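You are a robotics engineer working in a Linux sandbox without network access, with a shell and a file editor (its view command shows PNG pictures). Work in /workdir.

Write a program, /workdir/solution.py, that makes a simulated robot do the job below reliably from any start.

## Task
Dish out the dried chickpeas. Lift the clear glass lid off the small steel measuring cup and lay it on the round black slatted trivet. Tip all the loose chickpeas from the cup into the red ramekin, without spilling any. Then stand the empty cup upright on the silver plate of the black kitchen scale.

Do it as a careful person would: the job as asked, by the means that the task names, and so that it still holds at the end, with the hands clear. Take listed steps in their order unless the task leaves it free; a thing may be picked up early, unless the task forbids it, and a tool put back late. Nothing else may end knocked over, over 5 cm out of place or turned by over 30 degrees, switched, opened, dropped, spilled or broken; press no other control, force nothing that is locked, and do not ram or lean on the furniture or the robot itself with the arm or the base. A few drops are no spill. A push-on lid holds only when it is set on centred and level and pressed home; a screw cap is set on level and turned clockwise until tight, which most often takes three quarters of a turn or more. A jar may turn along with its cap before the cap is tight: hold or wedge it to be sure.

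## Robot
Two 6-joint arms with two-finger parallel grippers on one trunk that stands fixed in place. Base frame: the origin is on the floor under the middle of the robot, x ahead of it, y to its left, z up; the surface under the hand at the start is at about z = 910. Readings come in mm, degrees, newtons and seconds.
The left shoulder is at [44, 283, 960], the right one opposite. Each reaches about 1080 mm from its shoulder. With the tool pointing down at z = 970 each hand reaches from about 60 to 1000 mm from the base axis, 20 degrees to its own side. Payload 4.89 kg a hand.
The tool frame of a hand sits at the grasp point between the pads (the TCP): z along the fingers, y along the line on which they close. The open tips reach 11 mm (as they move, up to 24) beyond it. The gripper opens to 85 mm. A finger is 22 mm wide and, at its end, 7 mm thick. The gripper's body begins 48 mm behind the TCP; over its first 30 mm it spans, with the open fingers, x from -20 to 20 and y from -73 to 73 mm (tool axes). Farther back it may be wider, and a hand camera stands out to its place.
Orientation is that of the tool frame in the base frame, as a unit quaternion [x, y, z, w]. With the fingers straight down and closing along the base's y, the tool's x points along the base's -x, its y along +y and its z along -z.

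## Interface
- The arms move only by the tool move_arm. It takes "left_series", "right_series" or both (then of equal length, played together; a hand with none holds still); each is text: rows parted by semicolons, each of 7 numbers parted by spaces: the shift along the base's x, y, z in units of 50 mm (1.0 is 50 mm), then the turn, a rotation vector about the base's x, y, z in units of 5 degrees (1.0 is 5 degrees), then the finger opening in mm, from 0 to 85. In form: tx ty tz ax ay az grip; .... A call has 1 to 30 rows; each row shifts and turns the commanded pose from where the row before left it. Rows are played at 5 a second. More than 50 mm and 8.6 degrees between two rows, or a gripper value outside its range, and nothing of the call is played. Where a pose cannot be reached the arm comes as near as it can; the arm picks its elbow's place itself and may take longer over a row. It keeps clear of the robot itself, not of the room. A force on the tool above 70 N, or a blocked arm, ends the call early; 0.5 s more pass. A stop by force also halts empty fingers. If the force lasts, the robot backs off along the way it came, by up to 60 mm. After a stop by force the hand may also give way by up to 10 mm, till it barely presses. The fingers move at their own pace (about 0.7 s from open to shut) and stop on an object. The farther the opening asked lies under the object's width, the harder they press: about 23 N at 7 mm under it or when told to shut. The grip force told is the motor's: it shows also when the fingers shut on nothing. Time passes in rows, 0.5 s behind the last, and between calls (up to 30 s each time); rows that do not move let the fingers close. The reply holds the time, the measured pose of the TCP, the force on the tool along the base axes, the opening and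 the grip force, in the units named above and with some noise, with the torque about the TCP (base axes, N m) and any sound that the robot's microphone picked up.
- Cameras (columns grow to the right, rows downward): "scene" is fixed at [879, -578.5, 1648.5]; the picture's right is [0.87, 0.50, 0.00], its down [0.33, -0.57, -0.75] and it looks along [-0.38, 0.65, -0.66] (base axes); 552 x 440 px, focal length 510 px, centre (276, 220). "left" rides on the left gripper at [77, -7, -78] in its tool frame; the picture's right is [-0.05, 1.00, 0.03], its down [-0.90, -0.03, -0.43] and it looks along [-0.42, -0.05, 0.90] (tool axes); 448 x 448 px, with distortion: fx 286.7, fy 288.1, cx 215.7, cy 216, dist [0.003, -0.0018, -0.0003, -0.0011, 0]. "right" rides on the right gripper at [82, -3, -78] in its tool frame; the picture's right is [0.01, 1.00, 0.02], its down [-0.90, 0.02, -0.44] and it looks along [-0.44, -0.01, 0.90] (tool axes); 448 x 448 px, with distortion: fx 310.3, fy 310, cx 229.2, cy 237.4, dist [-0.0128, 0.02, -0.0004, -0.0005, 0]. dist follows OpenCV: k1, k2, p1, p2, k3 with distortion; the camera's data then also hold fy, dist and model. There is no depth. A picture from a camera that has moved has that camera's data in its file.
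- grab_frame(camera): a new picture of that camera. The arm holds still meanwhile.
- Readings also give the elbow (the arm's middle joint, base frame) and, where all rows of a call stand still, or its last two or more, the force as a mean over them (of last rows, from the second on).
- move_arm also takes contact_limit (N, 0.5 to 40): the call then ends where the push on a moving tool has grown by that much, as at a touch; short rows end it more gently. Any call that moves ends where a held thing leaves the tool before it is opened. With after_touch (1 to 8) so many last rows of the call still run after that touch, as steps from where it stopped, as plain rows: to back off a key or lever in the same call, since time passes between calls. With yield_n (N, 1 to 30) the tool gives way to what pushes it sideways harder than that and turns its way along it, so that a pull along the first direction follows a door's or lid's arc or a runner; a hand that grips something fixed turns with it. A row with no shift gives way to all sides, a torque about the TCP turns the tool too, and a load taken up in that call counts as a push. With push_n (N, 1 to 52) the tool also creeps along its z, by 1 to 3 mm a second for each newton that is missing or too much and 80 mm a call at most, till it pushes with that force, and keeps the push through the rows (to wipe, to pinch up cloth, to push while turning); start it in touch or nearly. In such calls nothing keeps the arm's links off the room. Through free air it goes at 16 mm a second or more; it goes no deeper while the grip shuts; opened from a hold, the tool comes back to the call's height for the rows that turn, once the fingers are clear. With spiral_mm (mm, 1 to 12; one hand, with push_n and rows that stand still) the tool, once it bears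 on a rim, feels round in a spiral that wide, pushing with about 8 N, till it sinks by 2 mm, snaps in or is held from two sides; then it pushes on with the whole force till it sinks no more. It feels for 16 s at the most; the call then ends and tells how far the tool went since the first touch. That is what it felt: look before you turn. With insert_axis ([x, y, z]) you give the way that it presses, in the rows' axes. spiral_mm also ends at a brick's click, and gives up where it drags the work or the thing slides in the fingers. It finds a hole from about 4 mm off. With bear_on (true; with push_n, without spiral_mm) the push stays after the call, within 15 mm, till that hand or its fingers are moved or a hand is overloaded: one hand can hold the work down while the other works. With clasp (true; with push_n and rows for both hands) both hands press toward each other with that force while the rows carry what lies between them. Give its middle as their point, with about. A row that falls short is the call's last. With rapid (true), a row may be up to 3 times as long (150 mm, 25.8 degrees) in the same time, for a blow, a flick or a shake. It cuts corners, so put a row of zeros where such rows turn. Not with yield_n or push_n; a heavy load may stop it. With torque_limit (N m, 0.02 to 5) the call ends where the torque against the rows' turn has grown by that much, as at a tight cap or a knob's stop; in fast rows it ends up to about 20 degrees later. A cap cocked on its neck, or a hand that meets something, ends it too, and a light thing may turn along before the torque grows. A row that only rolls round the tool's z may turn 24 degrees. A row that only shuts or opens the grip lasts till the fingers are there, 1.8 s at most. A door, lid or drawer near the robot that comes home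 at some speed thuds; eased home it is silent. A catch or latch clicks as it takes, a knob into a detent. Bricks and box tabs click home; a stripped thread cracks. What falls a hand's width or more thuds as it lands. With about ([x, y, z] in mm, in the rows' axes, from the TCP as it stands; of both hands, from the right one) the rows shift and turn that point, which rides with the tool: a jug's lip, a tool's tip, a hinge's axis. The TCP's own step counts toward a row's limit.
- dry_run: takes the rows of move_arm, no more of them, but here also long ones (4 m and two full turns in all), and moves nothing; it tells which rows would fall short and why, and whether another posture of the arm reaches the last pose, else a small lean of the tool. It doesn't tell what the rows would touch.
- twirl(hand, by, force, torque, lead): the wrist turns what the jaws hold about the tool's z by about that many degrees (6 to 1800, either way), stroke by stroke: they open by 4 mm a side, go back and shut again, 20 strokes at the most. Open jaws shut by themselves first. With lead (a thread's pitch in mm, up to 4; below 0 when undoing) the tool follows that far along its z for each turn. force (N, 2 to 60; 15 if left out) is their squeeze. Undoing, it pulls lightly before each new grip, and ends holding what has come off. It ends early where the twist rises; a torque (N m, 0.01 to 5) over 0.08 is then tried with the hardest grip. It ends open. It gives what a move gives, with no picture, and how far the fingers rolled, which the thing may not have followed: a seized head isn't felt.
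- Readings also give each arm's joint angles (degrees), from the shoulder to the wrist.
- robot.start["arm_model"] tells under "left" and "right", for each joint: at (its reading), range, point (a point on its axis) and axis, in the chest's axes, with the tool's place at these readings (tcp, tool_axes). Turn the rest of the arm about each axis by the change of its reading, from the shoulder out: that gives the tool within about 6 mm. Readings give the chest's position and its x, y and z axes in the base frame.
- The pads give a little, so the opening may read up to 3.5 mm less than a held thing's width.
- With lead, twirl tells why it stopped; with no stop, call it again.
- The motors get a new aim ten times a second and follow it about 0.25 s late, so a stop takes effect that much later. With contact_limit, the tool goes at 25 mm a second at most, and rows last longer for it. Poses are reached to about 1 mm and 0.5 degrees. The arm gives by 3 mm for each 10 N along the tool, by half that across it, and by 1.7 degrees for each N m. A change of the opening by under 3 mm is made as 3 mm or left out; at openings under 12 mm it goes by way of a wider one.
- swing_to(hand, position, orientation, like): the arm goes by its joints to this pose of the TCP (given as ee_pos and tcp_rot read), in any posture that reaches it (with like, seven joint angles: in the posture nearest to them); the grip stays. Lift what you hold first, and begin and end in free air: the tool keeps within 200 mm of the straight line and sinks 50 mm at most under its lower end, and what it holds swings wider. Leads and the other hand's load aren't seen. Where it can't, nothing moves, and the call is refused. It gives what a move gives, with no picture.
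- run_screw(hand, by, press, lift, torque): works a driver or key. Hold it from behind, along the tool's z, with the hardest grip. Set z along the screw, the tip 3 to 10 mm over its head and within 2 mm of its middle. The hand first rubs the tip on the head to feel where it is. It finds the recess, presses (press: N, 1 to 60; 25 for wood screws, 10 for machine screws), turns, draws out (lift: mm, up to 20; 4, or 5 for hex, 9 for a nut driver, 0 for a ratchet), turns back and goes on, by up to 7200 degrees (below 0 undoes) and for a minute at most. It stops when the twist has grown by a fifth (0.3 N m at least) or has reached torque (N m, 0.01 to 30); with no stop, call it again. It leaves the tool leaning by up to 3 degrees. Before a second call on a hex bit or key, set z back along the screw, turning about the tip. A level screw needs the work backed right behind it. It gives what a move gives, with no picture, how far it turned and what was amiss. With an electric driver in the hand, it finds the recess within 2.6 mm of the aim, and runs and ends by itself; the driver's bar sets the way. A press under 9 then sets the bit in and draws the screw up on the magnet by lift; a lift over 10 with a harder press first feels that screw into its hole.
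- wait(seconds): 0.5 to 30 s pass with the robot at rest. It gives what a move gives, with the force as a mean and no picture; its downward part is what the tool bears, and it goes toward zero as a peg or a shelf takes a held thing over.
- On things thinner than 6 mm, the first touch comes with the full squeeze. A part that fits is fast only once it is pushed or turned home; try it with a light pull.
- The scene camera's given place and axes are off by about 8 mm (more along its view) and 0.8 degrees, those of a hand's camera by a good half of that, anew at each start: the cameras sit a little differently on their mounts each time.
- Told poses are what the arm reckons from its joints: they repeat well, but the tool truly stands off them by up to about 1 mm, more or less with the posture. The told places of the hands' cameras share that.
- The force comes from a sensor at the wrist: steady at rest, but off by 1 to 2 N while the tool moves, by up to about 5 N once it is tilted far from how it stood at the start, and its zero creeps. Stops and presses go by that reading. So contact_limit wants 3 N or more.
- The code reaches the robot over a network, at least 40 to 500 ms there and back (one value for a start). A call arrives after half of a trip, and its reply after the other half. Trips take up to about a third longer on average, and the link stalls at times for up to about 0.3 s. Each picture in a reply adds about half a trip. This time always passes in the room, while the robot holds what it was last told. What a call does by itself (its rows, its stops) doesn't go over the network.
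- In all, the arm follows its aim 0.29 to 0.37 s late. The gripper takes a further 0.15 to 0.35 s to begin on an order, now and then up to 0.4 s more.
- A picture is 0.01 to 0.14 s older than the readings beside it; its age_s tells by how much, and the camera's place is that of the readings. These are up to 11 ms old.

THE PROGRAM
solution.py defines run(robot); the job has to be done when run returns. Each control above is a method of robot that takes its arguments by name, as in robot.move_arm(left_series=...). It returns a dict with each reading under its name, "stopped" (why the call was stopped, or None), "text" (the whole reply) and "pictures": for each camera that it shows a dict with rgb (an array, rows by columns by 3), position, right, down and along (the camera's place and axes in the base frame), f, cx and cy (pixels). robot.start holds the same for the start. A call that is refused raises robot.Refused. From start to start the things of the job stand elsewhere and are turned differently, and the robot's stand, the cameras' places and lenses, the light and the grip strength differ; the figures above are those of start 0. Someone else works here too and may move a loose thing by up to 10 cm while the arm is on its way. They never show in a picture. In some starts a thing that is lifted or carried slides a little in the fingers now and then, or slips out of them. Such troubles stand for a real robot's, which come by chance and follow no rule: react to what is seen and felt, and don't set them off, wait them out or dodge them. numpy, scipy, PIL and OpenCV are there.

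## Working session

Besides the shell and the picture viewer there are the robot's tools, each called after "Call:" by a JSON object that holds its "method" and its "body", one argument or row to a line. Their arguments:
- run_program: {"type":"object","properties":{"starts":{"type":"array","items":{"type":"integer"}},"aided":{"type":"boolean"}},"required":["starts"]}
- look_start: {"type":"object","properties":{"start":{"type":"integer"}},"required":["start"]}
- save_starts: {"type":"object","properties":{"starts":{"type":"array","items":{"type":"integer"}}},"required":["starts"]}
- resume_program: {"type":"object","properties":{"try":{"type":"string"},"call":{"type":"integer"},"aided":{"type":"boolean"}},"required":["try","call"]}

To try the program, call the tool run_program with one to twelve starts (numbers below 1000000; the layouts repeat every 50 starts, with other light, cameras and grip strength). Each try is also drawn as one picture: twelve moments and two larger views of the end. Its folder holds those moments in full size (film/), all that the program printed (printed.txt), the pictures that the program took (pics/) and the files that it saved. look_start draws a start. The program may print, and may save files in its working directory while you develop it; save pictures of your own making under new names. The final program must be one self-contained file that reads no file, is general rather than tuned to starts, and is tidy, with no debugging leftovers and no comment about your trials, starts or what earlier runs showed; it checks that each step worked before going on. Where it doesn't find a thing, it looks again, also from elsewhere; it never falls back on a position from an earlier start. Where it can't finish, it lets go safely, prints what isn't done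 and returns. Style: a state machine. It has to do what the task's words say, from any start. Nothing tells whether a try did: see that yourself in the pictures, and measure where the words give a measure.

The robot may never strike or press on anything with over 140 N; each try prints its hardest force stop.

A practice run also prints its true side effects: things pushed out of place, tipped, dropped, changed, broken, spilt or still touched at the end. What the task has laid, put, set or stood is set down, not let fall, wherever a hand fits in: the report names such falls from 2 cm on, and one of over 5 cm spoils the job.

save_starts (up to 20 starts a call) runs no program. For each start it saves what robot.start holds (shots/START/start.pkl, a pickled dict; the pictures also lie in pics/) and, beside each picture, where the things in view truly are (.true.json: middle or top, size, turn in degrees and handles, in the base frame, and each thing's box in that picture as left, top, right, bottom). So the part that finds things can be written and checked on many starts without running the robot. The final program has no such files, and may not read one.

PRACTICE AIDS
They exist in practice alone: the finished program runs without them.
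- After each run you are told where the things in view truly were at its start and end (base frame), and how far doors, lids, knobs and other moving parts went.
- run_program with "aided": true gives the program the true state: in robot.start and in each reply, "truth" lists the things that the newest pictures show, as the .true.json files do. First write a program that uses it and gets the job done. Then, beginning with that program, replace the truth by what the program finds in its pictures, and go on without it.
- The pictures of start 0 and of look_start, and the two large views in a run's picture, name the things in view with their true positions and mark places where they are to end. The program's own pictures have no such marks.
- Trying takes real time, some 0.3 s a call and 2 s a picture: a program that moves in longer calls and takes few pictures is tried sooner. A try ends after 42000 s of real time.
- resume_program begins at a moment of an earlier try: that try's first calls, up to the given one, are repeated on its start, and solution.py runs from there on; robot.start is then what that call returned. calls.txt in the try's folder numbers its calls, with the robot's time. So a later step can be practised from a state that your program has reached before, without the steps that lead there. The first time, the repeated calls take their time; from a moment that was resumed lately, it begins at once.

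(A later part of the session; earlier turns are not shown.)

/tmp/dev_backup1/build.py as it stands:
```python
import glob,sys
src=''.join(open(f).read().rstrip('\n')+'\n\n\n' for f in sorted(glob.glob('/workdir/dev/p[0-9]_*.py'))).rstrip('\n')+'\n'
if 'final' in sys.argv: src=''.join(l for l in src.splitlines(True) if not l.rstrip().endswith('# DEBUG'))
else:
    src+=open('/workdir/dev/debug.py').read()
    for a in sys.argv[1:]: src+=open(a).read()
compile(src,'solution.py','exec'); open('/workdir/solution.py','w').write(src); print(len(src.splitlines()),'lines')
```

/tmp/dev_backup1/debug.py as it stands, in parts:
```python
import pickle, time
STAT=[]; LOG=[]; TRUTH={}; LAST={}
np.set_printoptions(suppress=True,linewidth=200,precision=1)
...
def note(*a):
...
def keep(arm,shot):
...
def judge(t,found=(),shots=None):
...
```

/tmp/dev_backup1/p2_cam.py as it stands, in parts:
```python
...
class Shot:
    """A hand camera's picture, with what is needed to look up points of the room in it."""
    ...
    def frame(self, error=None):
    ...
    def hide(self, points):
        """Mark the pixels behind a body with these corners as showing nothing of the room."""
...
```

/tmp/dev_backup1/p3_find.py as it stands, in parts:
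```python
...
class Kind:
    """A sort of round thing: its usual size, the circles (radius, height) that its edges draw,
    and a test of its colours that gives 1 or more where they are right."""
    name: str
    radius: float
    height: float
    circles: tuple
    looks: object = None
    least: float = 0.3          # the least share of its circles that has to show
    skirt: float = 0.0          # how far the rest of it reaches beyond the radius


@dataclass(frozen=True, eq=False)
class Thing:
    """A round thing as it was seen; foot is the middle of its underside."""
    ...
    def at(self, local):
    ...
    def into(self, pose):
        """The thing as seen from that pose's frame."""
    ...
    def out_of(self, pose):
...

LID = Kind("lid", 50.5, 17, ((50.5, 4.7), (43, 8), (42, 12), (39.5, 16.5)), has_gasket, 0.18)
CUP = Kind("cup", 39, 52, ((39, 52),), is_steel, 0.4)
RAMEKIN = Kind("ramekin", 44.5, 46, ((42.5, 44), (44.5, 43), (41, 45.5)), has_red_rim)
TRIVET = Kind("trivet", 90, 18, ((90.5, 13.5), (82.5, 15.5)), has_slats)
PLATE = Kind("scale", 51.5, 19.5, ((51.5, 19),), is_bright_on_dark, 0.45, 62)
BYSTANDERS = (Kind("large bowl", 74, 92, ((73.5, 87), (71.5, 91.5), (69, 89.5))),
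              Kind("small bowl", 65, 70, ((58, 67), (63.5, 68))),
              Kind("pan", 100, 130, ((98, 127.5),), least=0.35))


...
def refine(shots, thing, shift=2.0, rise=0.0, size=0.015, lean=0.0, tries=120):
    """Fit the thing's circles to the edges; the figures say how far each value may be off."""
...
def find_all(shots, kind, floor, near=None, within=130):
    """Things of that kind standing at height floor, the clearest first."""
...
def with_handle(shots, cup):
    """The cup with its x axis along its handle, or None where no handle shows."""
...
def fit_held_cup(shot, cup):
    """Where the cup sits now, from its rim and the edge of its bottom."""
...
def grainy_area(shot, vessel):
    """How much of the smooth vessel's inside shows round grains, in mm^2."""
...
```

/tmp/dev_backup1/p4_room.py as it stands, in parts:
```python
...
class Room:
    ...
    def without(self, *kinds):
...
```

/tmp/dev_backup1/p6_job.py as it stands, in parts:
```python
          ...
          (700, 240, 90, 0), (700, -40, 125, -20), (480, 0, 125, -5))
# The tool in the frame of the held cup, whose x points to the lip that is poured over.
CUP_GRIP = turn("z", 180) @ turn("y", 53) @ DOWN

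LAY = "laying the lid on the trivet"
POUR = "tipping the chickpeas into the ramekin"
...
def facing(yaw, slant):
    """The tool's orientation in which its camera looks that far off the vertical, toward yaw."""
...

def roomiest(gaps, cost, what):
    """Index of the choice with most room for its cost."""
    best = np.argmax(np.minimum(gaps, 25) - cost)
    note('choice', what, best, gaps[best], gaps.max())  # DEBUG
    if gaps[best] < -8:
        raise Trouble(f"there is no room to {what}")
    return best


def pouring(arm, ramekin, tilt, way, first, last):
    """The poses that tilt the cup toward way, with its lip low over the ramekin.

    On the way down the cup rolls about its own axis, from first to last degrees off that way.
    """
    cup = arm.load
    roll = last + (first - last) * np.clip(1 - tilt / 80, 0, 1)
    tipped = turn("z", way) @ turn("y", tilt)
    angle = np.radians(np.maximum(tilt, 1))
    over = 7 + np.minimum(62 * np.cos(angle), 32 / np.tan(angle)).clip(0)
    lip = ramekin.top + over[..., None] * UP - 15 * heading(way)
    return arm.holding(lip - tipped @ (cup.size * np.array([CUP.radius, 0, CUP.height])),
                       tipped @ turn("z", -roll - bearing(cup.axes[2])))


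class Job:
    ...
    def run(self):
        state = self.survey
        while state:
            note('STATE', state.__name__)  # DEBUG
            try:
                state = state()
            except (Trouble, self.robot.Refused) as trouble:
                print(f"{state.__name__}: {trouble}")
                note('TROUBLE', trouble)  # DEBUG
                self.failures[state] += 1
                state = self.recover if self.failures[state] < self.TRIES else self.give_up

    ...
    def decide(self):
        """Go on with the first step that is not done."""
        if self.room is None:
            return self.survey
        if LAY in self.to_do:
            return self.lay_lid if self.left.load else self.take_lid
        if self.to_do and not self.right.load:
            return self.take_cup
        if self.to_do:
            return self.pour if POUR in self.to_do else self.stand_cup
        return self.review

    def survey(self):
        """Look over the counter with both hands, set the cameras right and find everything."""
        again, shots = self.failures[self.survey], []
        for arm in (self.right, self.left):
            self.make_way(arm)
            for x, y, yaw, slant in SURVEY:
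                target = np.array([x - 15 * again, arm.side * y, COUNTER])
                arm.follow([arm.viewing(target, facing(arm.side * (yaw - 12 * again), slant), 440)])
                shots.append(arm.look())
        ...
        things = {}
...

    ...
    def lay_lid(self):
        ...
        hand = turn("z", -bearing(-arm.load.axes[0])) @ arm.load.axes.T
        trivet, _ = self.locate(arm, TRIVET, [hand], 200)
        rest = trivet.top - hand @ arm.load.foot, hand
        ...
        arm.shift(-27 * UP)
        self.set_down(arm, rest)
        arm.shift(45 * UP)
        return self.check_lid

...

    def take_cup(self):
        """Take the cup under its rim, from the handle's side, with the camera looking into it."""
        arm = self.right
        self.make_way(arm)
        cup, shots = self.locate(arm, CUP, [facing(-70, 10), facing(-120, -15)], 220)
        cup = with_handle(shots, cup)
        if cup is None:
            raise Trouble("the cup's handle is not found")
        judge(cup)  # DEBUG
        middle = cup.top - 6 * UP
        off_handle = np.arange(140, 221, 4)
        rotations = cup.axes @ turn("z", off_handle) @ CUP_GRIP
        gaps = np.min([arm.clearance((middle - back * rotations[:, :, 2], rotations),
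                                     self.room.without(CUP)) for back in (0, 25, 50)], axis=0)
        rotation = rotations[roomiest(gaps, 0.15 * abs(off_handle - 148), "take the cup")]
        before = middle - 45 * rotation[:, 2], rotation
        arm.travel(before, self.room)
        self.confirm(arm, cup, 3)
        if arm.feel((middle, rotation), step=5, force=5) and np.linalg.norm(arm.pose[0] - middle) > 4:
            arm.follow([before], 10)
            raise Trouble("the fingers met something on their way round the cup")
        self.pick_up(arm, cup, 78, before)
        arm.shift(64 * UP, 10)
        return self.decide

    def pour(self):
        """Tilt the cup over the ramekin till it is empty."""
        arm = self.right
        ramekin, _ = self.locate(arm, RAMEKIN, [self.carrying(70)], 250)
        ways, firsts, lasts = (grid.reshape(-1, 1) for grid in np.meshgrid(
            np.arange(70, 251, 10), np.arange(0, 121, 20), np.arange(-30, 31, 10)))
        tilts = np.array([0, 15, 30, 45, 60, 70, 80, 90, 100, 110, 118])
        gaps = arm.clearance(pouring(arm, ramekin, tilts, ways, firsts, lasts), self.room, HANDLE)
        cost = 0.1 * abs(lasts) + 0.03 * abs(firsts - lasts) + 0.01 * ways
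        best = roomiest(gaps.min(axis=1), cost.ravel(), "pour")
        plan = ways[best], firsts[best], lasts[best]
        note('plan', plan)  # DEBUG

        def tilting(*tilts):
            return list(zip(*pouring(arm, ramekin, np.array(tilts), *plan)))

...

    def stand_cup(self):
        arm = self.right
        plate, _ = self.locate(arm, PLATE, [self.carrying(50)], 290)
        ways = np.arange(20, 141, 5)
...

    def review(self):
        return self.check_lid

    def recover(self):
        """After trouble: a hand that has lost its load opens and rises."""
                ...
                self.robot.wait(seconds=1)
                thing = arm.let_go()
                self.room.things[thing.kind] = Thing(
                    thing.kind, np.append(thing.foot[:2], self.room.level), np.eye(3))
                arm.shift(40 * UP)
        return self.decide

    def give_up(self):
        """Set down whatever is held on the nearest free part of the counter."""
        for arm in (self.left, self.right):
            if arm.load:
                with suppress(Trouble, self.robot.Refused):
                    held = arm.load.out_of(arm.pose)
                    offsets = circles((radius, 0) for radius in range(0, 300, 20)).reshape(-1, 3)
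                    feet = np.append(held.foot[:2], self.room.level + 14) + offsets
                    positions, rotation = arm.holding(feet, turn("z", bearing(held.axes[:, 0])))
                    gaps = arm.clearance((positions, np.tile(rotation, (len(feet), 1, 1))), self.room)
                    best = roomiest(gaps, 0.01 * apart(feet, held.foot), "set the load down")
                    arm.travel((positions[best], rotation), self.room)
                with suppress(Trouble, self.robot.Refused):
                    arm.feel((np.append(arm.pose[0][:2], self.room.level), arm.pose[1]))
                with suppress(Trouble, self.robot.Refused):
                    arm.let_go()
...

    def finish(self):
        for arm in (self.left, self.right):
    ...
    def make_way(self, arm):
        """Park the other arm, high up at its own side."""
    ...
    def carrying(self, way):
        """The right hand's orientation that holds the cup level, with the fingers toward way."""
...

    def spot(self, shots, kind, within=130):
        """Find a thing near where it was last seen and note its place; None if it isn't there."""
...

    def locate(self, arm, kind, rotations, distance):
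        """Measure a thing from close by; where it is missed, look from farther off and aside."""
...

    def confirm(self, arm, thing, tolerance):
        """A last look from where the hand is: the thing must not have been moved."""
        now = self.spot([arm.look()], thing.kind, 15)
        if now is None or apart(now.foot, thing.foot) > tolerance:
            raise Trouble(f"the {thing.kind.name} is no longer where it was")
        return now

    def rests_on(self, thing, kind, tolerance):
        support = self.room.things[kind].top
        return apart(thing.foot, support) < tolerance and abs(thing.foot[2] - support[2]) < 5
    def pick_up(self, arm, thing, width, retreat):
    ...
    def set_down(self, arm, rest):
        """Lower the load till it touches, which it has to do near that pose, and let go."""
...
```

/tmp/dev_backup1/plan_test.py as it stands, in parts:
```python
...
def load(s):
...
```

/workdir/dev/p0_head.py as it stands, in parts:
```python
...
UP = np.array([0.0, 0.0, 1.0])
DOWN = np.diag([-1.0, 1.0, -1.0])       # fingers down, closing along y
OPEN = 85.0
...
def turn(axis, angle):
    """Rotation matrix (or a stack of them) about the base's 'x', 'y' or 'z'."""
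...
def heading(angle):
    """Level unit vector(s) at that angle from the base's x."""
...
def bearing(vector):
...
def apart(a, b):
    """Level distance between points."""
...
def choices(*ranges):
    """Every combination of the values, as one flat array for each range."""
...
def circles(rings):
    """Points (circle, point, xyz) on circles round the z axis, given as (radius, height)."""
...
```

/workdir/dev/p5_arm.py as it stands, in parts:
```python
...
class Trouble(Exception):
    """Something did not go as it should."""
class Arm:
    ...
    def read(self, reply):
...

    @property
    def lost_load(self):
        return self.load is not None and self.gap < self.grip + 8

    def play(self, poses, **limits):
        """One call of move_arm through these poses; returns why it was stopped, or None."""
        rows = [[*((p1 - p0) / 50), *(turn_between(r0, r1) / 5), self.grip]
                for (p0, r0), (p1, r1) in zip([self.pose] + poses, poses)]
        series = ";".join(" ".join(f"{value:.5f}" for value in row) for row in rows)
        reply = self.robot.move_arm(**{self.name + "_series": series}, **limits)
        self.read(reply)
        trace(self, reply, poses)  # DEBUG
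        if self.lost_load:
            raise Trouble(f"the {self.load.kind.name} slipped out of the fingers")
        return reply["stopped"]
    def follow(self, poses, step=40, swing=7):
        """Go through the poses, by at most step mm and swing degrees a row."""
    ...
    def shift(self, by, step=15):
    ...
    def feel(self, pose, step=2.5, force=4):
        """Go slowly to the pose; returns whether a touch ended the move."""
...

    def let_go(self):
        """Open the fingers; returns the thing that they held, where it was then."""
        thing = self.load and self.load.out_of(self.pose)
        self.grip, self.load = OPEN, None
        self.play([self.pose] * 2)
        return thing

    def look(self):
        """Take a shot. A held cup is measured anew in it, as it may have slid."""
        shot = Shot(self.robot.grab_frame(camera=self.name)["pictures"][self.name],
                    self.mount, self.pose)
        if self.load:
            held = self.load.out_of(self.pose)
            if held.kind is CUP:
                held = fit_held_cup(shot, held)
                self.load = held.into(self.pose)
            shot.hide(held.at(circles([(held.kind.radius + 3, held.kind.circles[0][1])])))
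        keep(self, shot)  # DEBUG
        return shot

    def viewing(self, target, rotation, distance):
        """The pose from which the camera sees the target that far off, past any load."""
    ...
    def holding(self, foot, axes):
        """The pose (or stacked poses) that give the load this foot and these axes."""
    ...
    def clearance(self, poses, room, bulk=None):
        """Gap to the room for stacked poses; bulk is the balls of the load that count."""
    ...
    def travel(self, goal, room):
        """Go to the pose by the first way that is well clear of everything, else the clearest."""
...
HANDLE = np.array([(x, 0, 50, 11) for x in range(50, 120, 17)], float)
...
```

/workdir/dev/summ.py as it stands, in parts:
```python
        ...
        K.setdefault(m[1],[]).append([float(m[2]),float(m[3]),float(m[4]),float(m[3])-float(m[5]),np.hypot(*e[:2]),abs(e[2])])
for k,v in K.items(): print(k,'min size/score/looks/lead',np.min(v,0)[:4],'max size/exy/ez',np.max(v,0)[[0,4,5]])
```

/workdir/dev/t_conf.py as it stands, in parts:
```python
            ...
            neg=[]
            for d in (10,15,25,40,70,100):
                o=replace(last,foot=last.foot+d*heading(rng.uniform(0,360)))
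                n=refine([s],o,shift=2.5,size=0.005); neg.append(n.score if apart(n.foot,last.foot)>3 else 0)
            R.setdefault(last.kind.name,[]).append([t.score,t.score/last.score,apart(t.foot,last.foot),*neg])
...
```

```bash
cd /workdir && python - <<'E'
s=open('dev/t_conf.py').read()
s=s.replace('(10,15,25,40,70,100)','(5,6,8,10,13,16,20,30)').replace("neg.append(n.score if apart(n.foot,last.foot)>3 else 0)","neg.append(n.score/last.score if apart(n.foot,last.foot)>3 and apart(n.foot,o.foot)<3 else 0)")
open('dev/t_conf.py','w').write(s)
E
python dev/t_conf.py
```

```text
lid 0.18 13 min [0.43 0.89] max [1.81 0.   0.   0.   0.   0.   0.   0.   0.  ]
trivet 0.3 12 min [0.46 0.95] max [2.4  0.   0.   0.55 0.56 0.51 0.   0.28 0.04]
cup 0.4 16 min [0.52 0.82] max [2.27 0.   0.   0.   0.19 0.24 0.18 0.22 0.25]
ramekin 0.3 14 min [0.4  0.78] max [2.02 0.   0.   0.   0.   0.   0.   0.27 0.  ]
scale 0.45 10 min [0.67 0.91] max [0.88 0.   0.   0.   0.   0.33 0.26 0.24 0.26]
```

```bash
cd /workdir && python - <<'E'
def sub(f,a,b):
    s=open(f).read(); assert s.count(a)==1,(f,a,s.count(a)); open(f,'w').write(s.replace(a,b))
def between(f,a,b,new):
    s=open(f).read(); i=s.index(a); j=s.index(b,i); open(f,'w').write(s[:i]+new+s[j:])
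f='dev/p6_job.py'
sub(f,'''# The tool in the frame of the held cup, whose x points to the lip that is poured over.
CUP_GRIP = turn("z", 180) @ turn("y", 53) @ DOWN
''','''POURING_GRIP = 53       # the fingers' slant: pouring swings it to about as much the other way
STEEP_GRIP = 15         # their slant where the cup is hemmed in
''')
between(f,'def roomiest','def pouring','''def cup_grip(side, slant):
    """The tool's orientation in the cup's frame, with the hand that many degrees off the handle."""
    return turn("z", side) @ turn("y", slant) @ DOWN


def roomiest(gaps, cost, what):
    """Index of the choice with most room for its cost. The gaps err on the small side."""
    if gaps.max() < -6:
        raise Trouble(f"there is no room to {what}")
    best = np.argmax(np.where(gaps < -6, -np.inf, np.minimum(gaps, 25) - cost))  # DEBUG
    note('choice', what, best, gaps[best], gaps.max())  # DEBUG
    return np.argmax(np.where(gaps < -6, -np.inf, np.minimum(gaps, 25) - cost))


''')
between(f,'        if self.to_do and not self.right.load:','    def survey','''        if not self.to_do:
            return self.check_lid
        if not self.right.load:
            return self.take_cup
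        if POUR not in self.to_do:
            return self.stand_cup
        fingers_along_handle = self.right.load.axes[2, 0]
        return self.pour if fingers_along_handle < -0.45 else self.move_cup

''')
between(f,'    def take_cup','    def stand_cup','''    def take_cup(self):
        """Take the cup under its rim: from the handle's side for pouring, else as there is room."""
        arm = self.right
        self.make_way(arm)
        cup, shots = self.locate(arm, CUP, [facing(-70, 10), facing(-120, -15)], 220)
        cup = with_handle(shots, cup)
        if cup is None:
            raise Trouble("the cup's handle is not found")
        judge(cup)  # DEBUG
        middle = cup.at(CUP_HOLD)
        sides, slants = choices(np.r_[-40:41:4, 140:221:4], (POURING_GRIP, STEEP_GRIP))
        rotations = cup.axes @ cup_grip(sides, slants)
        gaps = np.min([arm.clearance((middle - back * rotations[:, :, 2], rotations),
                                     self.room.without(CUP)) for back in (0, 25, 50)], axis=0)
        pours = (slants == POURING_GRIP) & (sides <= 40)
        caution = 2 * self.failures[self.take_cup] * pours
        cost = np.where(pours, 0.15 * abs(sides + 32), 50)
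        rotation = rotations[roomiest(gaps - caution, cost, "take the cup")]
        before = middle - 45 * rotation[:, 2], rotation
        arm.travel(before, self.room)
        self.confirm(arm, cup, 3)
        touched = arm.feel((middle, rotation), step=5, force=5)
        if touched and np.linalg.norm(arm.pose[0] - middle) > 4:
            arm.follow([before], 10)
            raise Trouble("the fingers met something on their way round the cup")
        self.pick_up(arm, cup, 78, before)
        arm.shift(64 * UP, 10)
        return self.decide

    def move_cup(self):
        """A cup that could not be taken for pouring is first put where it can."""
        self.put_aside(self.right)
        return self.decide

    def pour(self):
        """Tilt the cup over the ramekin till it is empty."""
        arm = self.right
        ramekin, _ = self.locate(arm, RAMEKIN, [self.carrying(70)], 205)
        ways, firsts, lasts = choices(range(70, 251, 10), range(0, 121, 20), range(-30, 31, 10))
        tilts = np.array([0, 15, 30, 45, 60, 70, 80, 90, 100, 110, 119])
        paths = pouring(arm, ramekin, tilts, ways[:, None], firsts[:, None], lasts[:, None])
        cost = 0.1 * abs(lasts) + 0.03 * abs(firsts - lasts) + 0.01 * ways
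        best = roomiest(arm.clearance(paths, self.room, HANDLE).min(axis=1), cost, "pour")
        plan = ways[best], firsts[best], lasts[best]
        note('plan', plan)  # DEBUG

        def tilting(*tilts):
            return list(zip(*pouring(arm, ramekin, np.array(tilts), *plan)))

        arm.travel(tilting(0)[0], self.room)
        try:
            arm.follow(tilting(*range(5, 61, 5)), 15, 6)
            ramekin = self.confirm(arm, ramekin, 6)
            arm.follow(tilting(*range(60, 85, 2)), 5, 3)
            arm.look()
            arm.follow(tilting(*range(84, 92, 2), *range(92, 116)), 5, 3)
            for _ in range(3):
                self.robot.wait(seconds=1)
                left_over = grainy_area(arm.look(), arm.held)
                note('left over', left_over)  # DEBUG
                if left_over < 0.5 * CHICKPEA:
                    break
                arm.follow(tilting(*[119, 115] * 5, 119), 5, 5)
            arm.follow(tilting(*range(115, 44, -5)), 15, 6)
            arrived = grainy_area(arm.look(), ramekin)
            note('arrived', arrived)  # DEBUG
            if left_over > 4 * CHICKPEA or arrived < 7 * CHICKPEA:
                raise Trouble("the chickpeas are not all in the ramekin")
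            self.to_do.discard(POUR)
        finally:
            if not arm.lost_load:
                arm.follow(tilting(*range(round(arm.held.lean), 0, -5), 0), 15, 6)
        return self.decide

''')
sub(f,'[self.carrying(50)], 290)','[self.carrying(50)], 245)')
sub(f,'[hand], 200)','[hand], 180)')
sub(f,'''    def review(self):
        return self.check_lid

''','')
between(f,'    def give_up','    def finish','''    def give_up(self):
        """Set down whatever is held: on a free part of the counter, or else right below."""
        for arm in (self.left, self.right):
            if arm.load:
                with suppress(Trouble):
                    self.put_aside(arm)
            if arm.load:
                with suppress(Trouble):
                    arm.feel((np.append(arm.pose[0][:2], self.room.level), arm.pose[1]))
                with suppress(Trouble):
                    arm.let_go()
                    arm.back_off()
        return self.finish

''')
sub(f,'''            with suppress(Trouble, self.robot.Refused):
                self.make_way(arm)''','''            with suppress(Trouble):
                self.make_way(arm)''')
sub(f,'except (Trouble, self.robot.Refused) as trouble','except Trouble as trouble')
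sub(f,'''        self.set_down(arm, rest)
        arm.shift(45 * UP)
''','''        self.set_down(arm, rest)
''')
sub(f,'''        self.set_down(arm, rest)
        arm.shift(30 * UP - 30 * rest[1][:, 2], 10)
''','''        self.set_down(arm, rest)
''')
sub(f,'''        thing = arm.let_go()
        self.room.things[thing.kind] = thing

''','''        self.room.things[arm.load.kind] = arm.held
        arm.let_go()
        arm.back_off()

    def put_aside(self, arm):
        """Set the load down on the counter nearby, where a slanted hand has room to take it."""
        held = arm.held
        distances, ways, turns = choices(range(0, 300, 25), range(0, 360, 15), range(-180, 180, 20))
        feet = np.append(held.foot[:2], self.room.level) + distances[:, None] * heading(ways)
        axes = turn("z", bearing(held.axes[:, 0]) + turns)
        positions, rotations = arm.holding(feet, axes)
        gaps = np.minimum(
            arm.clearance((positions + 25 * UP, rotations), self.room),
            arm.body.clearance(feet + CUP_HOLD, axes @ cup_grip(-32, POURING_GRIP), self.room)[0])
        best = roomiest(gaps, 0.02 * (distances + abs(turns)), f"set the {held.kind.name} down")
        arm.travel((positions[best] + 25 * UP, rotations[best]), self.room)
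        arm.look()
        self.set_down(arm, arm.holding(feet[best], axes[best]))

''')
sub(f,'STEEP_GRIP = 15 ','CUP_HOLD = 46 * UP      # where the fingers hold the cup\nSTEEP_GRIP = 15 ')
s=open(f).read()
s=s.replace('''POURING_GRIP = 53       # the fingers' slant: pouring swings it to about as much the other way
CUP_HOLD = 46 * UP      # where the fingers hold the cup
''','''CHICKPEA = 300          # the grainy area that one makes, in mm^2
CUP_HOLD = 46 * UP      # where the fingers hold the cup
POURING_GRIP = 53       # their slant for pouring, which swings it to about as much the other way
''')
open(f,'w').write(s)
sub(f,'''                thing = arm.let_go()
                self.room.things[thing.kind] = Thing(
                    thing.kind, np.append(thing.foot[:2], self.room.level), np.eye(3))
                arm.shift(40 * UP)''','''                below = np.append(arm.held.foot[:2], self.room.level + max(arm.load.kind.floors))
                self.room.things[arm.load.kind] = replace(arm.load, foot=below, axes=np.eye(3))
                arm.let_go()
                arm.shift(40 * UP)''')
between(f,'    def spot(','    def locate','''    def spot(self, shots, kind, within):
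        """Find a thing near where it was last seen and note its place; None if it isn't there."""
        last = self.room.things[kind]
        found = [thing for floor in kind.floors
                 for thing in find_all(shots, kind, self.room.level + floor, last.foot, within)]
        if not found:
            note('not spotted', kind.name)  # DEBUG
            return None
        best = max(found, key=lambda thing: thing.score - 2 * abs(thing.size - last.size))
        judge(best, found, shots)  # DEBUG
        self.room.things[kind] = best
        return best

''')
between(f,'    def confirm(','    def rests_on','''    def confirm(self, arm, thing, tolerance):
        """A last look from where the hand is: the thing must not have been moved."""
        now = refine([arm.look()], thing, shift=2.5, size=0.005)
        note('confirm', thing.kind.name, now.score / thing.score, apart(now.foot, thing.foot))  # DEBUG
        if now.score < 0.62 * thing.score or apart(now.foot, thing.foot) > tolerance:
            raise Trouble(f"the {thing.kind.name} is no longer where it was")
        return now

''')
f='dev/p3_find.py'
sub(f,'''    skirt: float = 0.0          # how far the rest of it reaches beyond the radius
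''','''    skirt: float = 0.0          # how far the rest of it reaches beyond the radius
    floors: tuple = (0,)        # the heights over the counter at which it may stand
''')
between(f,'LID = Kind(','BYSTANDERS','''RAMEKIN = Kind("ramekin", 44.5, 46, ((42.5, 44), (44.5, 43), (41, 45.5)), has_red_rim)
TRIVET = Kind("trivet", 90, 18, ((90.5, 13.5), (82.5, 15.5)), has_slats)
PLATE = Kind("scale", 51.5, 19.5, ((51.5, 19),), is_bright_on_dark, least=0.45, skirt=62)
CUP = Kind("cup", 39, 52, ((39, 52),), is_steel, least=0.4, floors=(0, PLATE.height))
LID = Kind("lid", 50.5, 17, ((50.5, 4.7), (43, 8), (42, 12), (39.5, 16.5)), has_gasket,
           least=0.18, floors=(0, TRIVET.height, CUP.height))
''')
f='dev/p5_arm.py'
sub(f,'''    @property
    def lost_load(self):''','''    @property
    def held(self):
        """The load in the base frame."""
        return self.load.out_of(self.pose)

    @property
    def lost_load(self):''')
sub(f,'''        reply = self.robot.move_arm(**{self.name + "_series": series}, **limits)
''','''        try:
            reply = self.robot.move_arm(**{self.name + "_series": series}, **limits)
        except self.robot.Refused as refusal:
            raise Trouble(f"a move was refused: {refusal}") from refusal
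''')
between(f,'    def let_go(','    def viewing','''    def let_go(self):
        self.grip, self.load = OPEN, None
        self.play([self.pose] * 2)

    def back_off(self):
        self.shift(30 * (UP - self.pose[1][:, 2]), 10)

    def look(self):
        """Take a shot. A held cup is measured anew in it, as it may have slid."""
        shot = Shot(self.robot.grab_frame(camera=self.name)["pictures"][self.name],
                    self.mount, self.pose)
        if self.load:
            kind = self.load.kind
            if kind is CUP:
                self.load = fit_held_cup(shot, self.held).into(self.pose)
            shot.hide(self.held.at(circles([(kind.radius + 3, kind.circles[0][1])])))
        keep(self, shot)  # DEBUG
        return shot

''')
s=open('dev/debug.py').read()
s=s.replace("STAT=[];","CUP_GRIP=cup_grip(180,53); STAT=[];")
open('dev/debug.py','w').write(s)
s=open('dev/summ.py').read()
s=s.replace("for k,v in K.items():","    for m in re.finditer(r'confirm (\\w+) (\\S+) (\\S+)',t): C.setdefault(m[1],[]).append([float(m[2]),float(m[3])])\nprint('confirm',{k:(np.min(v,0)[0].item(),np.max(v,0)[1].item()) for k,v in C.items()})\nfor k,v in K.items():").replace("K={}","K={}; C={}")
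open('dev/summ.py','w').write(s)
E
python dev/build.py
```

```text
1183 lines
```

Call:
{"method": "run_program", "body": {
  "starts": [19,11,53,55,56,57],
  "aided": true
}}

```text
start 19: the program ran to its end; ended at 182 s after 97 calls; force stops 0; side effects: none; picture: runs/016_start19/film.png
truly, at the start (base frame, mm): glass jar lid middle [482.0, 5.0, 979.0], turned -89.0 degrees; trivet top [512.0, 229.0, 936.0], turned -66.0 degrees; measuring cup middle [483.0, -37.0, 944.0], turned -89.0 degrees; ramekin middle [840.0, 90.0, 941.0], turned 10.0 degrees; scale plate top [922.0, -60.0, 938.0], turned -91.0 degrees; coconut oil bowl middle [503.0, -235.0, 952.0], turned -89.0 degrees; ribbed glass bowl middle [633.0, -93.0, 963.0], turned -145.0 degrees; coconut oil lump middle [493.0, -223.0, 931.0]; trivet middle [512.0, 229.0, 927.0], turned -66.0 degrees; coconut oil lump middle [526.0, -244.0, 931.0]; coconut oil lump middle [488.0, -255.0, 929.0]; lavender bottle cap middle [549.0, -314.0, 979.0], turned -70.0 degrees; coconut oil lump middle [516.0, -260.0, 930.0]; hot plate dial middle [696.0, 341.0, 986.0], turned to 0.0 degrees (shut 0.0, open 165.0); lavender oil bottle middle [549.0, -314.0, 950.0], turned -70.0 degrees; tea tree bottle cap middle [556.0, -371.0, 979.0], turned -129.0 degrees
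truly, at the end (base frame, mm): glass jar lid middle [512.0, 229.0, 945.0], turned -137.0 degrees; trivet top [512.0, 230.0, 936.0], turned -66.0 degrees; measuring cup middle [698.0, 97.0, 944.0], turned -41.0 degrees; ramekin middle [840.0, 90.0, 941.0], turned 10.0 degrees; scale plate top [922.0, -60.0, 938.0], turned -91.0 degrees; tea tree bottle cap middle [556.0, -371.0, 979.0], turned -129.0 degrees; pot holder middle [498.0, 521.0, 924.0], turned -111.0 degrees; lavender bottle cap middle [549.0, -314.0, 979.0], turned -70.0 degrees; tea tree oil bottle middle [556.0, -371.0, 950.0], turned -129.0 degrees; teaspoon middle [444.0, -656.0, 925.0], turned 71.0 degrees; spoon middle [511.0, -623.0, 927.0], turned 84.0 degrees; lavender oil bottle middle [549.0, -314.0, 950.0], turned -70.0 degrees; coconut oil bowl middle [503.0, -235.0, 952.0], turned -89.0 degrees; coconut oil lump middle [516.0, -260.0, 930.0]; coconut oil lump middle [493.0, -223.0, 931.0]; coconut oil lump middle [526.0, -244.0, 931.0]
truly, parts that move: hot plate dial turns from 0 (shut) to 165 (open) degrees: 0 at the start, 0 to 0 on the way, 0 at the end; scale tare button slides from 0 (shut) to 2 (open) mm: -0 at the start, -0 to -0 on the way, -0 at the end; scale power button slides from 0 (shut) to 2 (open) mm: -0 at the start, -0 to -0 on the way, -0 at the end
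lay_lid: the lid slipped out of the fingers
pour: there is no room to pour
pour: there is no room to pour
pour: there is no room to pour
pour: there is no room to pour
pour: there is no room to pour
pour: there is no room to pour
Not done: tipping the chickpeas into the ramekin; standing the cup on the scale.

start 11: the program ran to its end; ended at 220 s after 91 calls; force stops 0; side effects: none; picture: runs/016_start11/film.png
truly, at the start (base frame, mm): glass jar lid middle [453.0, 40.0, 975.0], turned -85.0 degrees; trivet top [460.0, 268.0, 932.0], turned -173.0 degrees; measuring cup middle [457.0, -2.0, 940.0], turned -85.0 degrees; ramekin middle [693.0, 168.0, 937.0], turned -136.0 degrees; scale plate top [873.0, -2.0, 934.0], turned -75.0 degrees; coconut oil bowl middle [487.0, -198.0, 949.0], turned -85.0 degrees; lavender bottle cap middle [537.0, -275.0, 975.0], turned -67.0 degrees; coconut oil lump middle [476.0, -186.0, 927.0]; coconut oil lump middle [511.0, -206.0, 927.0]; coconut oil lump middle [473.0, -219.0, 925.0]; coconut oil lump middle [501.0, -223.0, 926.0]; ribbed glass bowl middle [636.0, -92.0, 959.0], turned -56.0 degrees; lavender oil bottle middle [537.0, -275.0, 946.0], turned -67.0 degrees; tea tree bottle cap middle [528.0, -331.0, 975.0], turned -104.0 degrees; shea butter bowl middle [630.0, -252.0, 949.0], turned -75.0 degrees; tea tree oil bottle middle [528.0, -331.0, 946.0], turned -104.0 degrees
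truly, at the end (base frame, mm): glass jar lid middle [463.0, 267.0, 941.0], turned -83.0 degrees; trivet top [460.0, 268.0, 932.0], turned -173.0 degrees; measuring cup middle [560.0, 90.0, 940.0], turned 149.0 degrees; ramekin middle [693.0, 168.0, 937.0], turned -136.0 degrees; scale plate top [873.0, -2.0, 934.0], turned -75.0 degrees; tea tree bottle cap middle [528.0, -331.0, 975.0], turned -104.0 degrees; pot holder middle [451.0, 564.0, 920.0], turned -115.0 degrees; spoon middle [512.0, -561.0, 923.0], turned 84.0 degrees; teaspoon middle [450.0, -622.0, 921.0], turned 75.0 degrees; tea tree oil bottle middle [528.0, -331.0, 946.0], turned -104.0 degrees; lavender bottle cap middle [537.0, -275.0, 975.0], turned -67.0 degrees; trivet middle [460.0, 268.0, 923.0], turned -173.0 degrees; lavender oil bottle middle [537.0, -275.0, 946.0], turned -67.0 degrees; hot plate dial middle [650.0, 387.0, 982.0], turned to 0.0 degrees (shut 0.0, open 165.0); coconut oil lump middle [473.0, -219.0, 925.0]; coconut oil bowl middle [487.0, -198.0, 949.0], turned -85.0 degrees
truly, parts that move: scale power button slides from 0 (shut) to 2 (open) mm: -0 at the start, -0 to -0 on the way, -0 at the end; scale tare button slides from 0 (shut) to 2 (open) mm: -0 at the start, -0 to -0 on the way, -0 at the end; hot plate dial turns from 0 (shut) to 165 (open) degrees: 0 at the start, 0 to 0 on the way, 0 at the end
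pour: stopped in row 30 (right hand): the arm was blocked (forearm on something outside); the commanded pose is now the measured one
pour: there is no room to pour
pour: there is no room to pour
pour: there is no room to pour
pour: there is no room to pour
pour: there is no room to pour
Not done: tipping the chickpeas into the ramekin; standing the cup on the scale.

start 53: the program ran to its end; ended at 191 s after 95 calls; force stops 0; side effects: none; picture: runs/016_start53/film.png
truly, at the start (base frame, mm): glass jar lid middle [410.0, -59.0, 966.0], turned -96.0 degrees; trivet top [479.0, 140.0, 923.0], turned 160.0 degrees; measuring cup middle [405.0, -101.0, 931.0], turned -96.0 degrees; ramekin middle [686.0, 36.0, 928.0], turned -178.0 degrees; scale plate top [822.0, -220.0, 925.0], turned -112.0 degrees; trivet middle [479.0, 140.0, 914.0], turned 160.0 degrees; coconut oil bowl middle [401.0, -300.0, 940.0], turned -96.0 degrees; coconut oil lump middle [392.0, -286.0, 918.0]; ribbed glass bowl middle [522.0, -191.0, 950.0], turned -132.0 degrees; coconut oil lump middle [383.0, -317.0, 916.0]; coconut oil lump middle [422.0, -312.0, 918.0]; coconut oil lump middle [410.0, -326.0, 917.0]; lavender bottle cap middle [412.0, -444.0, 966.0], turned -123.0 degrees
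truly, at the end (base frame, mm): glass jar lid middle [480.0, 139.0, 932.0], turned -97.0 degrees; trivet top [479.0, 140.0, 923.0], turned 160.0 degrees; measuring cup middle [806.0, -259.0, 951.0], turned -113.0 degrees; ramekin middle [686.0, 36.0, 928.0], turned -178.0 degrees; scale plate top [822.0, -220.0, 925.0], turned -112.0 degrees; lavender bottle cap middle [412.0, -444.0, 966.0], turned -123.0 degrees; tea tree bottle cap middle [465.0, -456.0, 966.0], turned -49.0 degrees; lavender oil bottle middle [412.0, -444.0, 937.0], turned -123.0 degrees; tea tree oil bottle middle [465.0, -456.0, 937.0], turned -49.0 degrees; coconut oil bowl middle [401.0, -300.0, 940.0], turned -96.0 degrees; coconut oil lump middle [410.0, -326.0, 917.0]; coconut oil lump middle [383.0, -317.0, 916.0]; shea butter bowl middle [530.0, -379.0, 940.0], turned -86.0 degrees; coconut oil lump middle [422.0, -312.0, 918.0]; pot holder middle [506.0, 460.0, 911.0], turned -119.0 degrees; coconut oil lump middle [392.0, -286.0, 918.0]
truly, parts that move: scale power button slides from 0 (shut) to 2 (open) mm: -0 at the start, -0 to -0 on the way, -0 at the end; scale tare button slides from 0 (shut) to 2 (open) mm: -0 at the start, -0 to -0 on the way, -0 at the end; hot plate dial turns from 0 (shut) to 165 (open) degrees: 0 at the start, 0 to 0 on the way, 0 at the end
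The job is done.

start 55: the program ran to its end; ended at 206 s after 95 calls; force stops 0; side effects: none; picture: runs/016_start55/film.png
truly, at the start (base frame, mm): glass jar lid middle [478.0, -22.0, 962.0], turned -83.0 degrees; trivet top [459.0, 196.0, 920.0], turned -75.0 degrees; measuring cup middle [483.0, -64.0, 928.0], turned -83.0 degrees; ramekin middle [822.0, 158.0, 925.0], turned 34.0 degrees; scale plate top [915.0, -56.0, 921.0], turned -78.0 degrees; coconut oil bowl middle [521.0, -259.0, 936.0], turned -83.0 degrees; coconut oil lump middle [509.0, -248.0, 915.0]; coconut oil lump middle [508.0, -280.0, 913.0]; trivet middle [459.0, 196.0, 911.0], turned -75.0 degrees; lavender bottle cap middle [567.0, -341.0, 962.0], turned -84.0 degrees; coconut oil lump middle [545.0, -266.0, 914.0]; coconut oil lump middle [536.0, -283.0, 913.0]; ribbed glass bowl middle [639.0, -140.0, 947.0], turned -101.0 degrees; lavender oil bottle middle [567.0, -341.0, 933.0], turned -84.0 degrees; tea tree bottle cap middle [579.0, -394.0, 962.0], turned -94.0 degrees
truly, at the end (base frame, mm): glass jar lid middle [461.0, 198.0, 928.0], turned -84.0 degrees; trivet top [459.0, 196.0, 920.0], turned -75.0 degrees; measuring cup middle [900.0, -94.0, 947.0], turned -112.0 degrees; ramekin middle [822.0, 158.0, 925.0], turned 34.0 degrees; pot holder middle [433.0, 452.0, 908.0], turned -75.0 degrees; tea tree bottle cap middle [579.0, -394.0, 962.0], turned -94.0 degrees; lavender bottle cap middle [567.0, -341.0, 962.0], turned -84.0 degrees; tea tree oil bottle middle [579.0, -394.0, 933.0], turned -94.0 degrees; lavender oil bottle middle [567.0, -341.0, 933.0], turned -84.0 degrees; coconut oil bowl middle [521.0, -259.0, 936.0],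 turned -83.0 degrees; coconut oil lump middle [508.0, -280.0, 913.0]; coconut oil lump middle [536.0, -283.0, 913.0]; teaspoon middle [501.0, -684.0, 909.0], turned 77.0 degrees; coconut oil lump middle [509.0, -248.0, 915.0]; coconut oil lump middle [545.0, -266.0, 914.0]; hot plate dial middle [660.0, 332.0, 969.0], turned to 0.0 degrees (shut 0.0, open 165.0)
truly, parts that move: hot plate dial turns from 0 (shut) to 165 (open) degrees: 0 at the start, 0 to 0 on the way, 0 at the end; scale power button slides from 0 (shut) to 2 (open) mm: -0 at the start, -0 to -0 on the way, -0 at the end; scale tare button slides from 0 (shut) to 2 (open) mm: -0 at the start, -0 to -0 on the way, -0 at the end
The job is done.

start 56: the program ran to its end; ended at 222 s after 107 calls; force stops 0; side effects: none; picture: runs/016_start56/film.png
truly, at the start (base frame, mm): glass jar lid middle [403.0, 20.0, 966.0], turned -84.0 degrees; trivet top [418.0, 275.0, 923.0], turned 17.0 degrees; measuring cup middle [408.0, -22.0, 931.0], turned -84.0 degrees; ramekin middle [517.0, 115.0, 928.0], turned 2.0 degrees; scale plate top [850.0, -21.0, 925.0], turned -84.0 degrees; coconut oil bowl middle [444.0, -217.0, 940.0], turned -84.0 degrees; ribbed glass bowl middle [533.0, -98.0, 950.0], turned -113.0 degrees; trivet middle [418.0, 275.0, 914.0], turned 17.0 degrees; lavender bottle cap middle [496.0, -293.0, 966.0], turned -65.0 degrees; coconut oil lump middle [432.0, -206.0, 918.0]; coconut oil lump middle [430.0, -238.0, 916.0]; coconut oil lump middle [467.0, -225.0, 918.0]; coconut oil lump middle [458.0, -241.0, 917.0]; lavender oil bottle middle [496.0, -293.0, 937.0], turned -65.0 degrees; tea tree bottle cap middle [501.0, -358.0, 966.0],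 turned -114.0 degrees
truly, at the end (base frame, mm): glass jar lid middle [418.0, 274.0, 932.0], turned -84.0 degrees; trivet top [418.0, 275.0, 923.0], turned 17.0 degrees; measuring cup middle [845.0, -61.0, 951.0], turned -99.0 degrees; ramekin middle [517.0, 115.0, 928.0], turned 2.0 degrees; scale plate top [850.0, -21.0, 925.0], turned -84.0 degrees; tea tree bottle cap middle [501.0, -358.0, 966.0], turned -114.0 degrees; pot holder middle [383.0, 553.0, 911.0], turned -88.0 degrees; lavender bottle cap middle [496.0, -293.0, 966.0], turned -65.0 degrees; tea tree oil bottle middle [501.0, -358.0, 937.0], turned -114.0 degrees; hot plate dial middle [591.0, 372.0, 973.0], turned to 0.0 degrees (shut 0.0, open 165.0); teaspoon middle [418.0, -642.0, 912.0], turned 76.0 degrees; trivet middle [418.0, 275.0, 914.0], turned 17.0 degrees; lavender oil bottle middle [496.0, -293.0, 937.0], turned -65.0 degrees; spoon middle [520.0, -581.0, 914.0], turned 88.0 degrees; coconut oil bowl middle [444.0, -217.0, 940.0], turned -84.0 degrees; coconut oil lump middle [430.0, -238.0, 916.0]
truly, parts that move: hot plate dial turns from 0 (shut) to 165 (open) degrees: 0 at the start, 0 to 0 on the way, 0 at the end; scale tare button slides from 0 (shut) to 2 (open) mm: -0 at the start, -0 to -0 on the way, -0 at the end; scale power button slides from 0 (shut) to 2 (open) mm: -0 at the start, -0 to -0 on the way, -0 at the end; top island chest drawer slides from 0 (shut) to 475 (open) mm: 0 at the start, 0 to 0 on the way, 0 at the end
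take_cup: the cup slipped out of the fingers
The job is done.

start 57: the program ran to its end; ended at 212 s after 95 calls; force stops 0; side effects: none; picture: runs/016_start57/film.png
truly, at the start (base frame, mm): glass jar lid middle [421.0, -41.0, 976.0], turned -94.0 degrees; trivet top [443.0, 114.0, 933.0], turned -90.0 degrees; measuring cup middle [418.0, -83.0, 941.0], turned -94.0 degrees; ramekin middle [647.0, 32.0, 938.0], turned 81.0 degrees; scale plate top [823.0, -172.0, 935.0], turned -85.0 degrees; coconut oil bowl middle [419.0, -282.0, 950.0], turned -94.0 degrees; coconut oil lump middle [409.0, -268.0, 928.0]; trivet middle [443.0, 114.0, 924.0], turned -90.0 degrees; lavender bottle cap middle [421.0, -375.0, 976.0], turned -96.0 degrees; ribbed glass bowl middle [550.0, -197.0, 960.0], turned -56.0 degrees; coconut oil lump middle [402.0, -300.0, 926.0]; coconut oil lump middle [441.0, -293.0, 928.0]; coconut oil lump middle [429.0, -308.0, 927.0]; lavender oil bottle middle [421.0, -375.0, 947.0], turned -96.0 degrees; tea tree bottle cap middle [458.0, -423.0, 976.0], turned -81.0 degrees; shea butter bowl middle [552.0, -356.0, 950.0], turned -84.0 degrees
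truly, at the end (base frame, mm): glass jar lid middle [444.0, 115.0, 942.0], turned -94.0 degrees; trivet top [443.0, 114.0, 933.0], turned -90.0 degrees; measuring cup middle [800.0, -206.0, 961.0], turned -126.0 degrees; ramekin middle [647.0, 32.0, 938.0], turned 81.0 degrees; scale plate top [823.0, -172.0, 935.0], turned -85.0 degrees; lavender bottle cap middle [421.0, -375.0, 976.0], turned -96.0 degrees; tea tree bottle cap middle [458.0, -423.0, 976.0], turned -81.0 degrees; lavender oil bottle middle [421.0, -375.0, 947.0], turned -96.0 degrees; tea tree oil bottle middle [458.0, -423.0, 947.0], turned -81.0 degrees; pot holder middle [486.0, 417.0, 921.0], turned -102.0 degrees; coconut oil bowl middle [419.0, -282.0, 950.0], turned -94.0 degrees; coconut oil lump middle [402.0, -300.0, 926.0]; coconut oil lump middle [429.0, -308.0, 927.0]; coconut oil lump middle [441.0, -293.0, 928.0]; teaspoon middle [320.0, -665.0, 922.0], turned 63.0 degrees; shea butter bowl middle [552.0, -356.0, 950.0], turned -84.0 degrees
truly, parts that move: scale power button slides from 0 (shut) to 2 (open) mm: -0 at the start, -0 to -0 on the way, -0 at the end; scale tare button slides from 0 (shut) to 2 (open) mm: -0 at the start, -0 to -0 on the way, -0 at the end; hot plate dial turns from 0 (shut) to 165 (open) degrees: 0 at the start, 0 to 0 on the way, 0 at the end
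The job is done.
```

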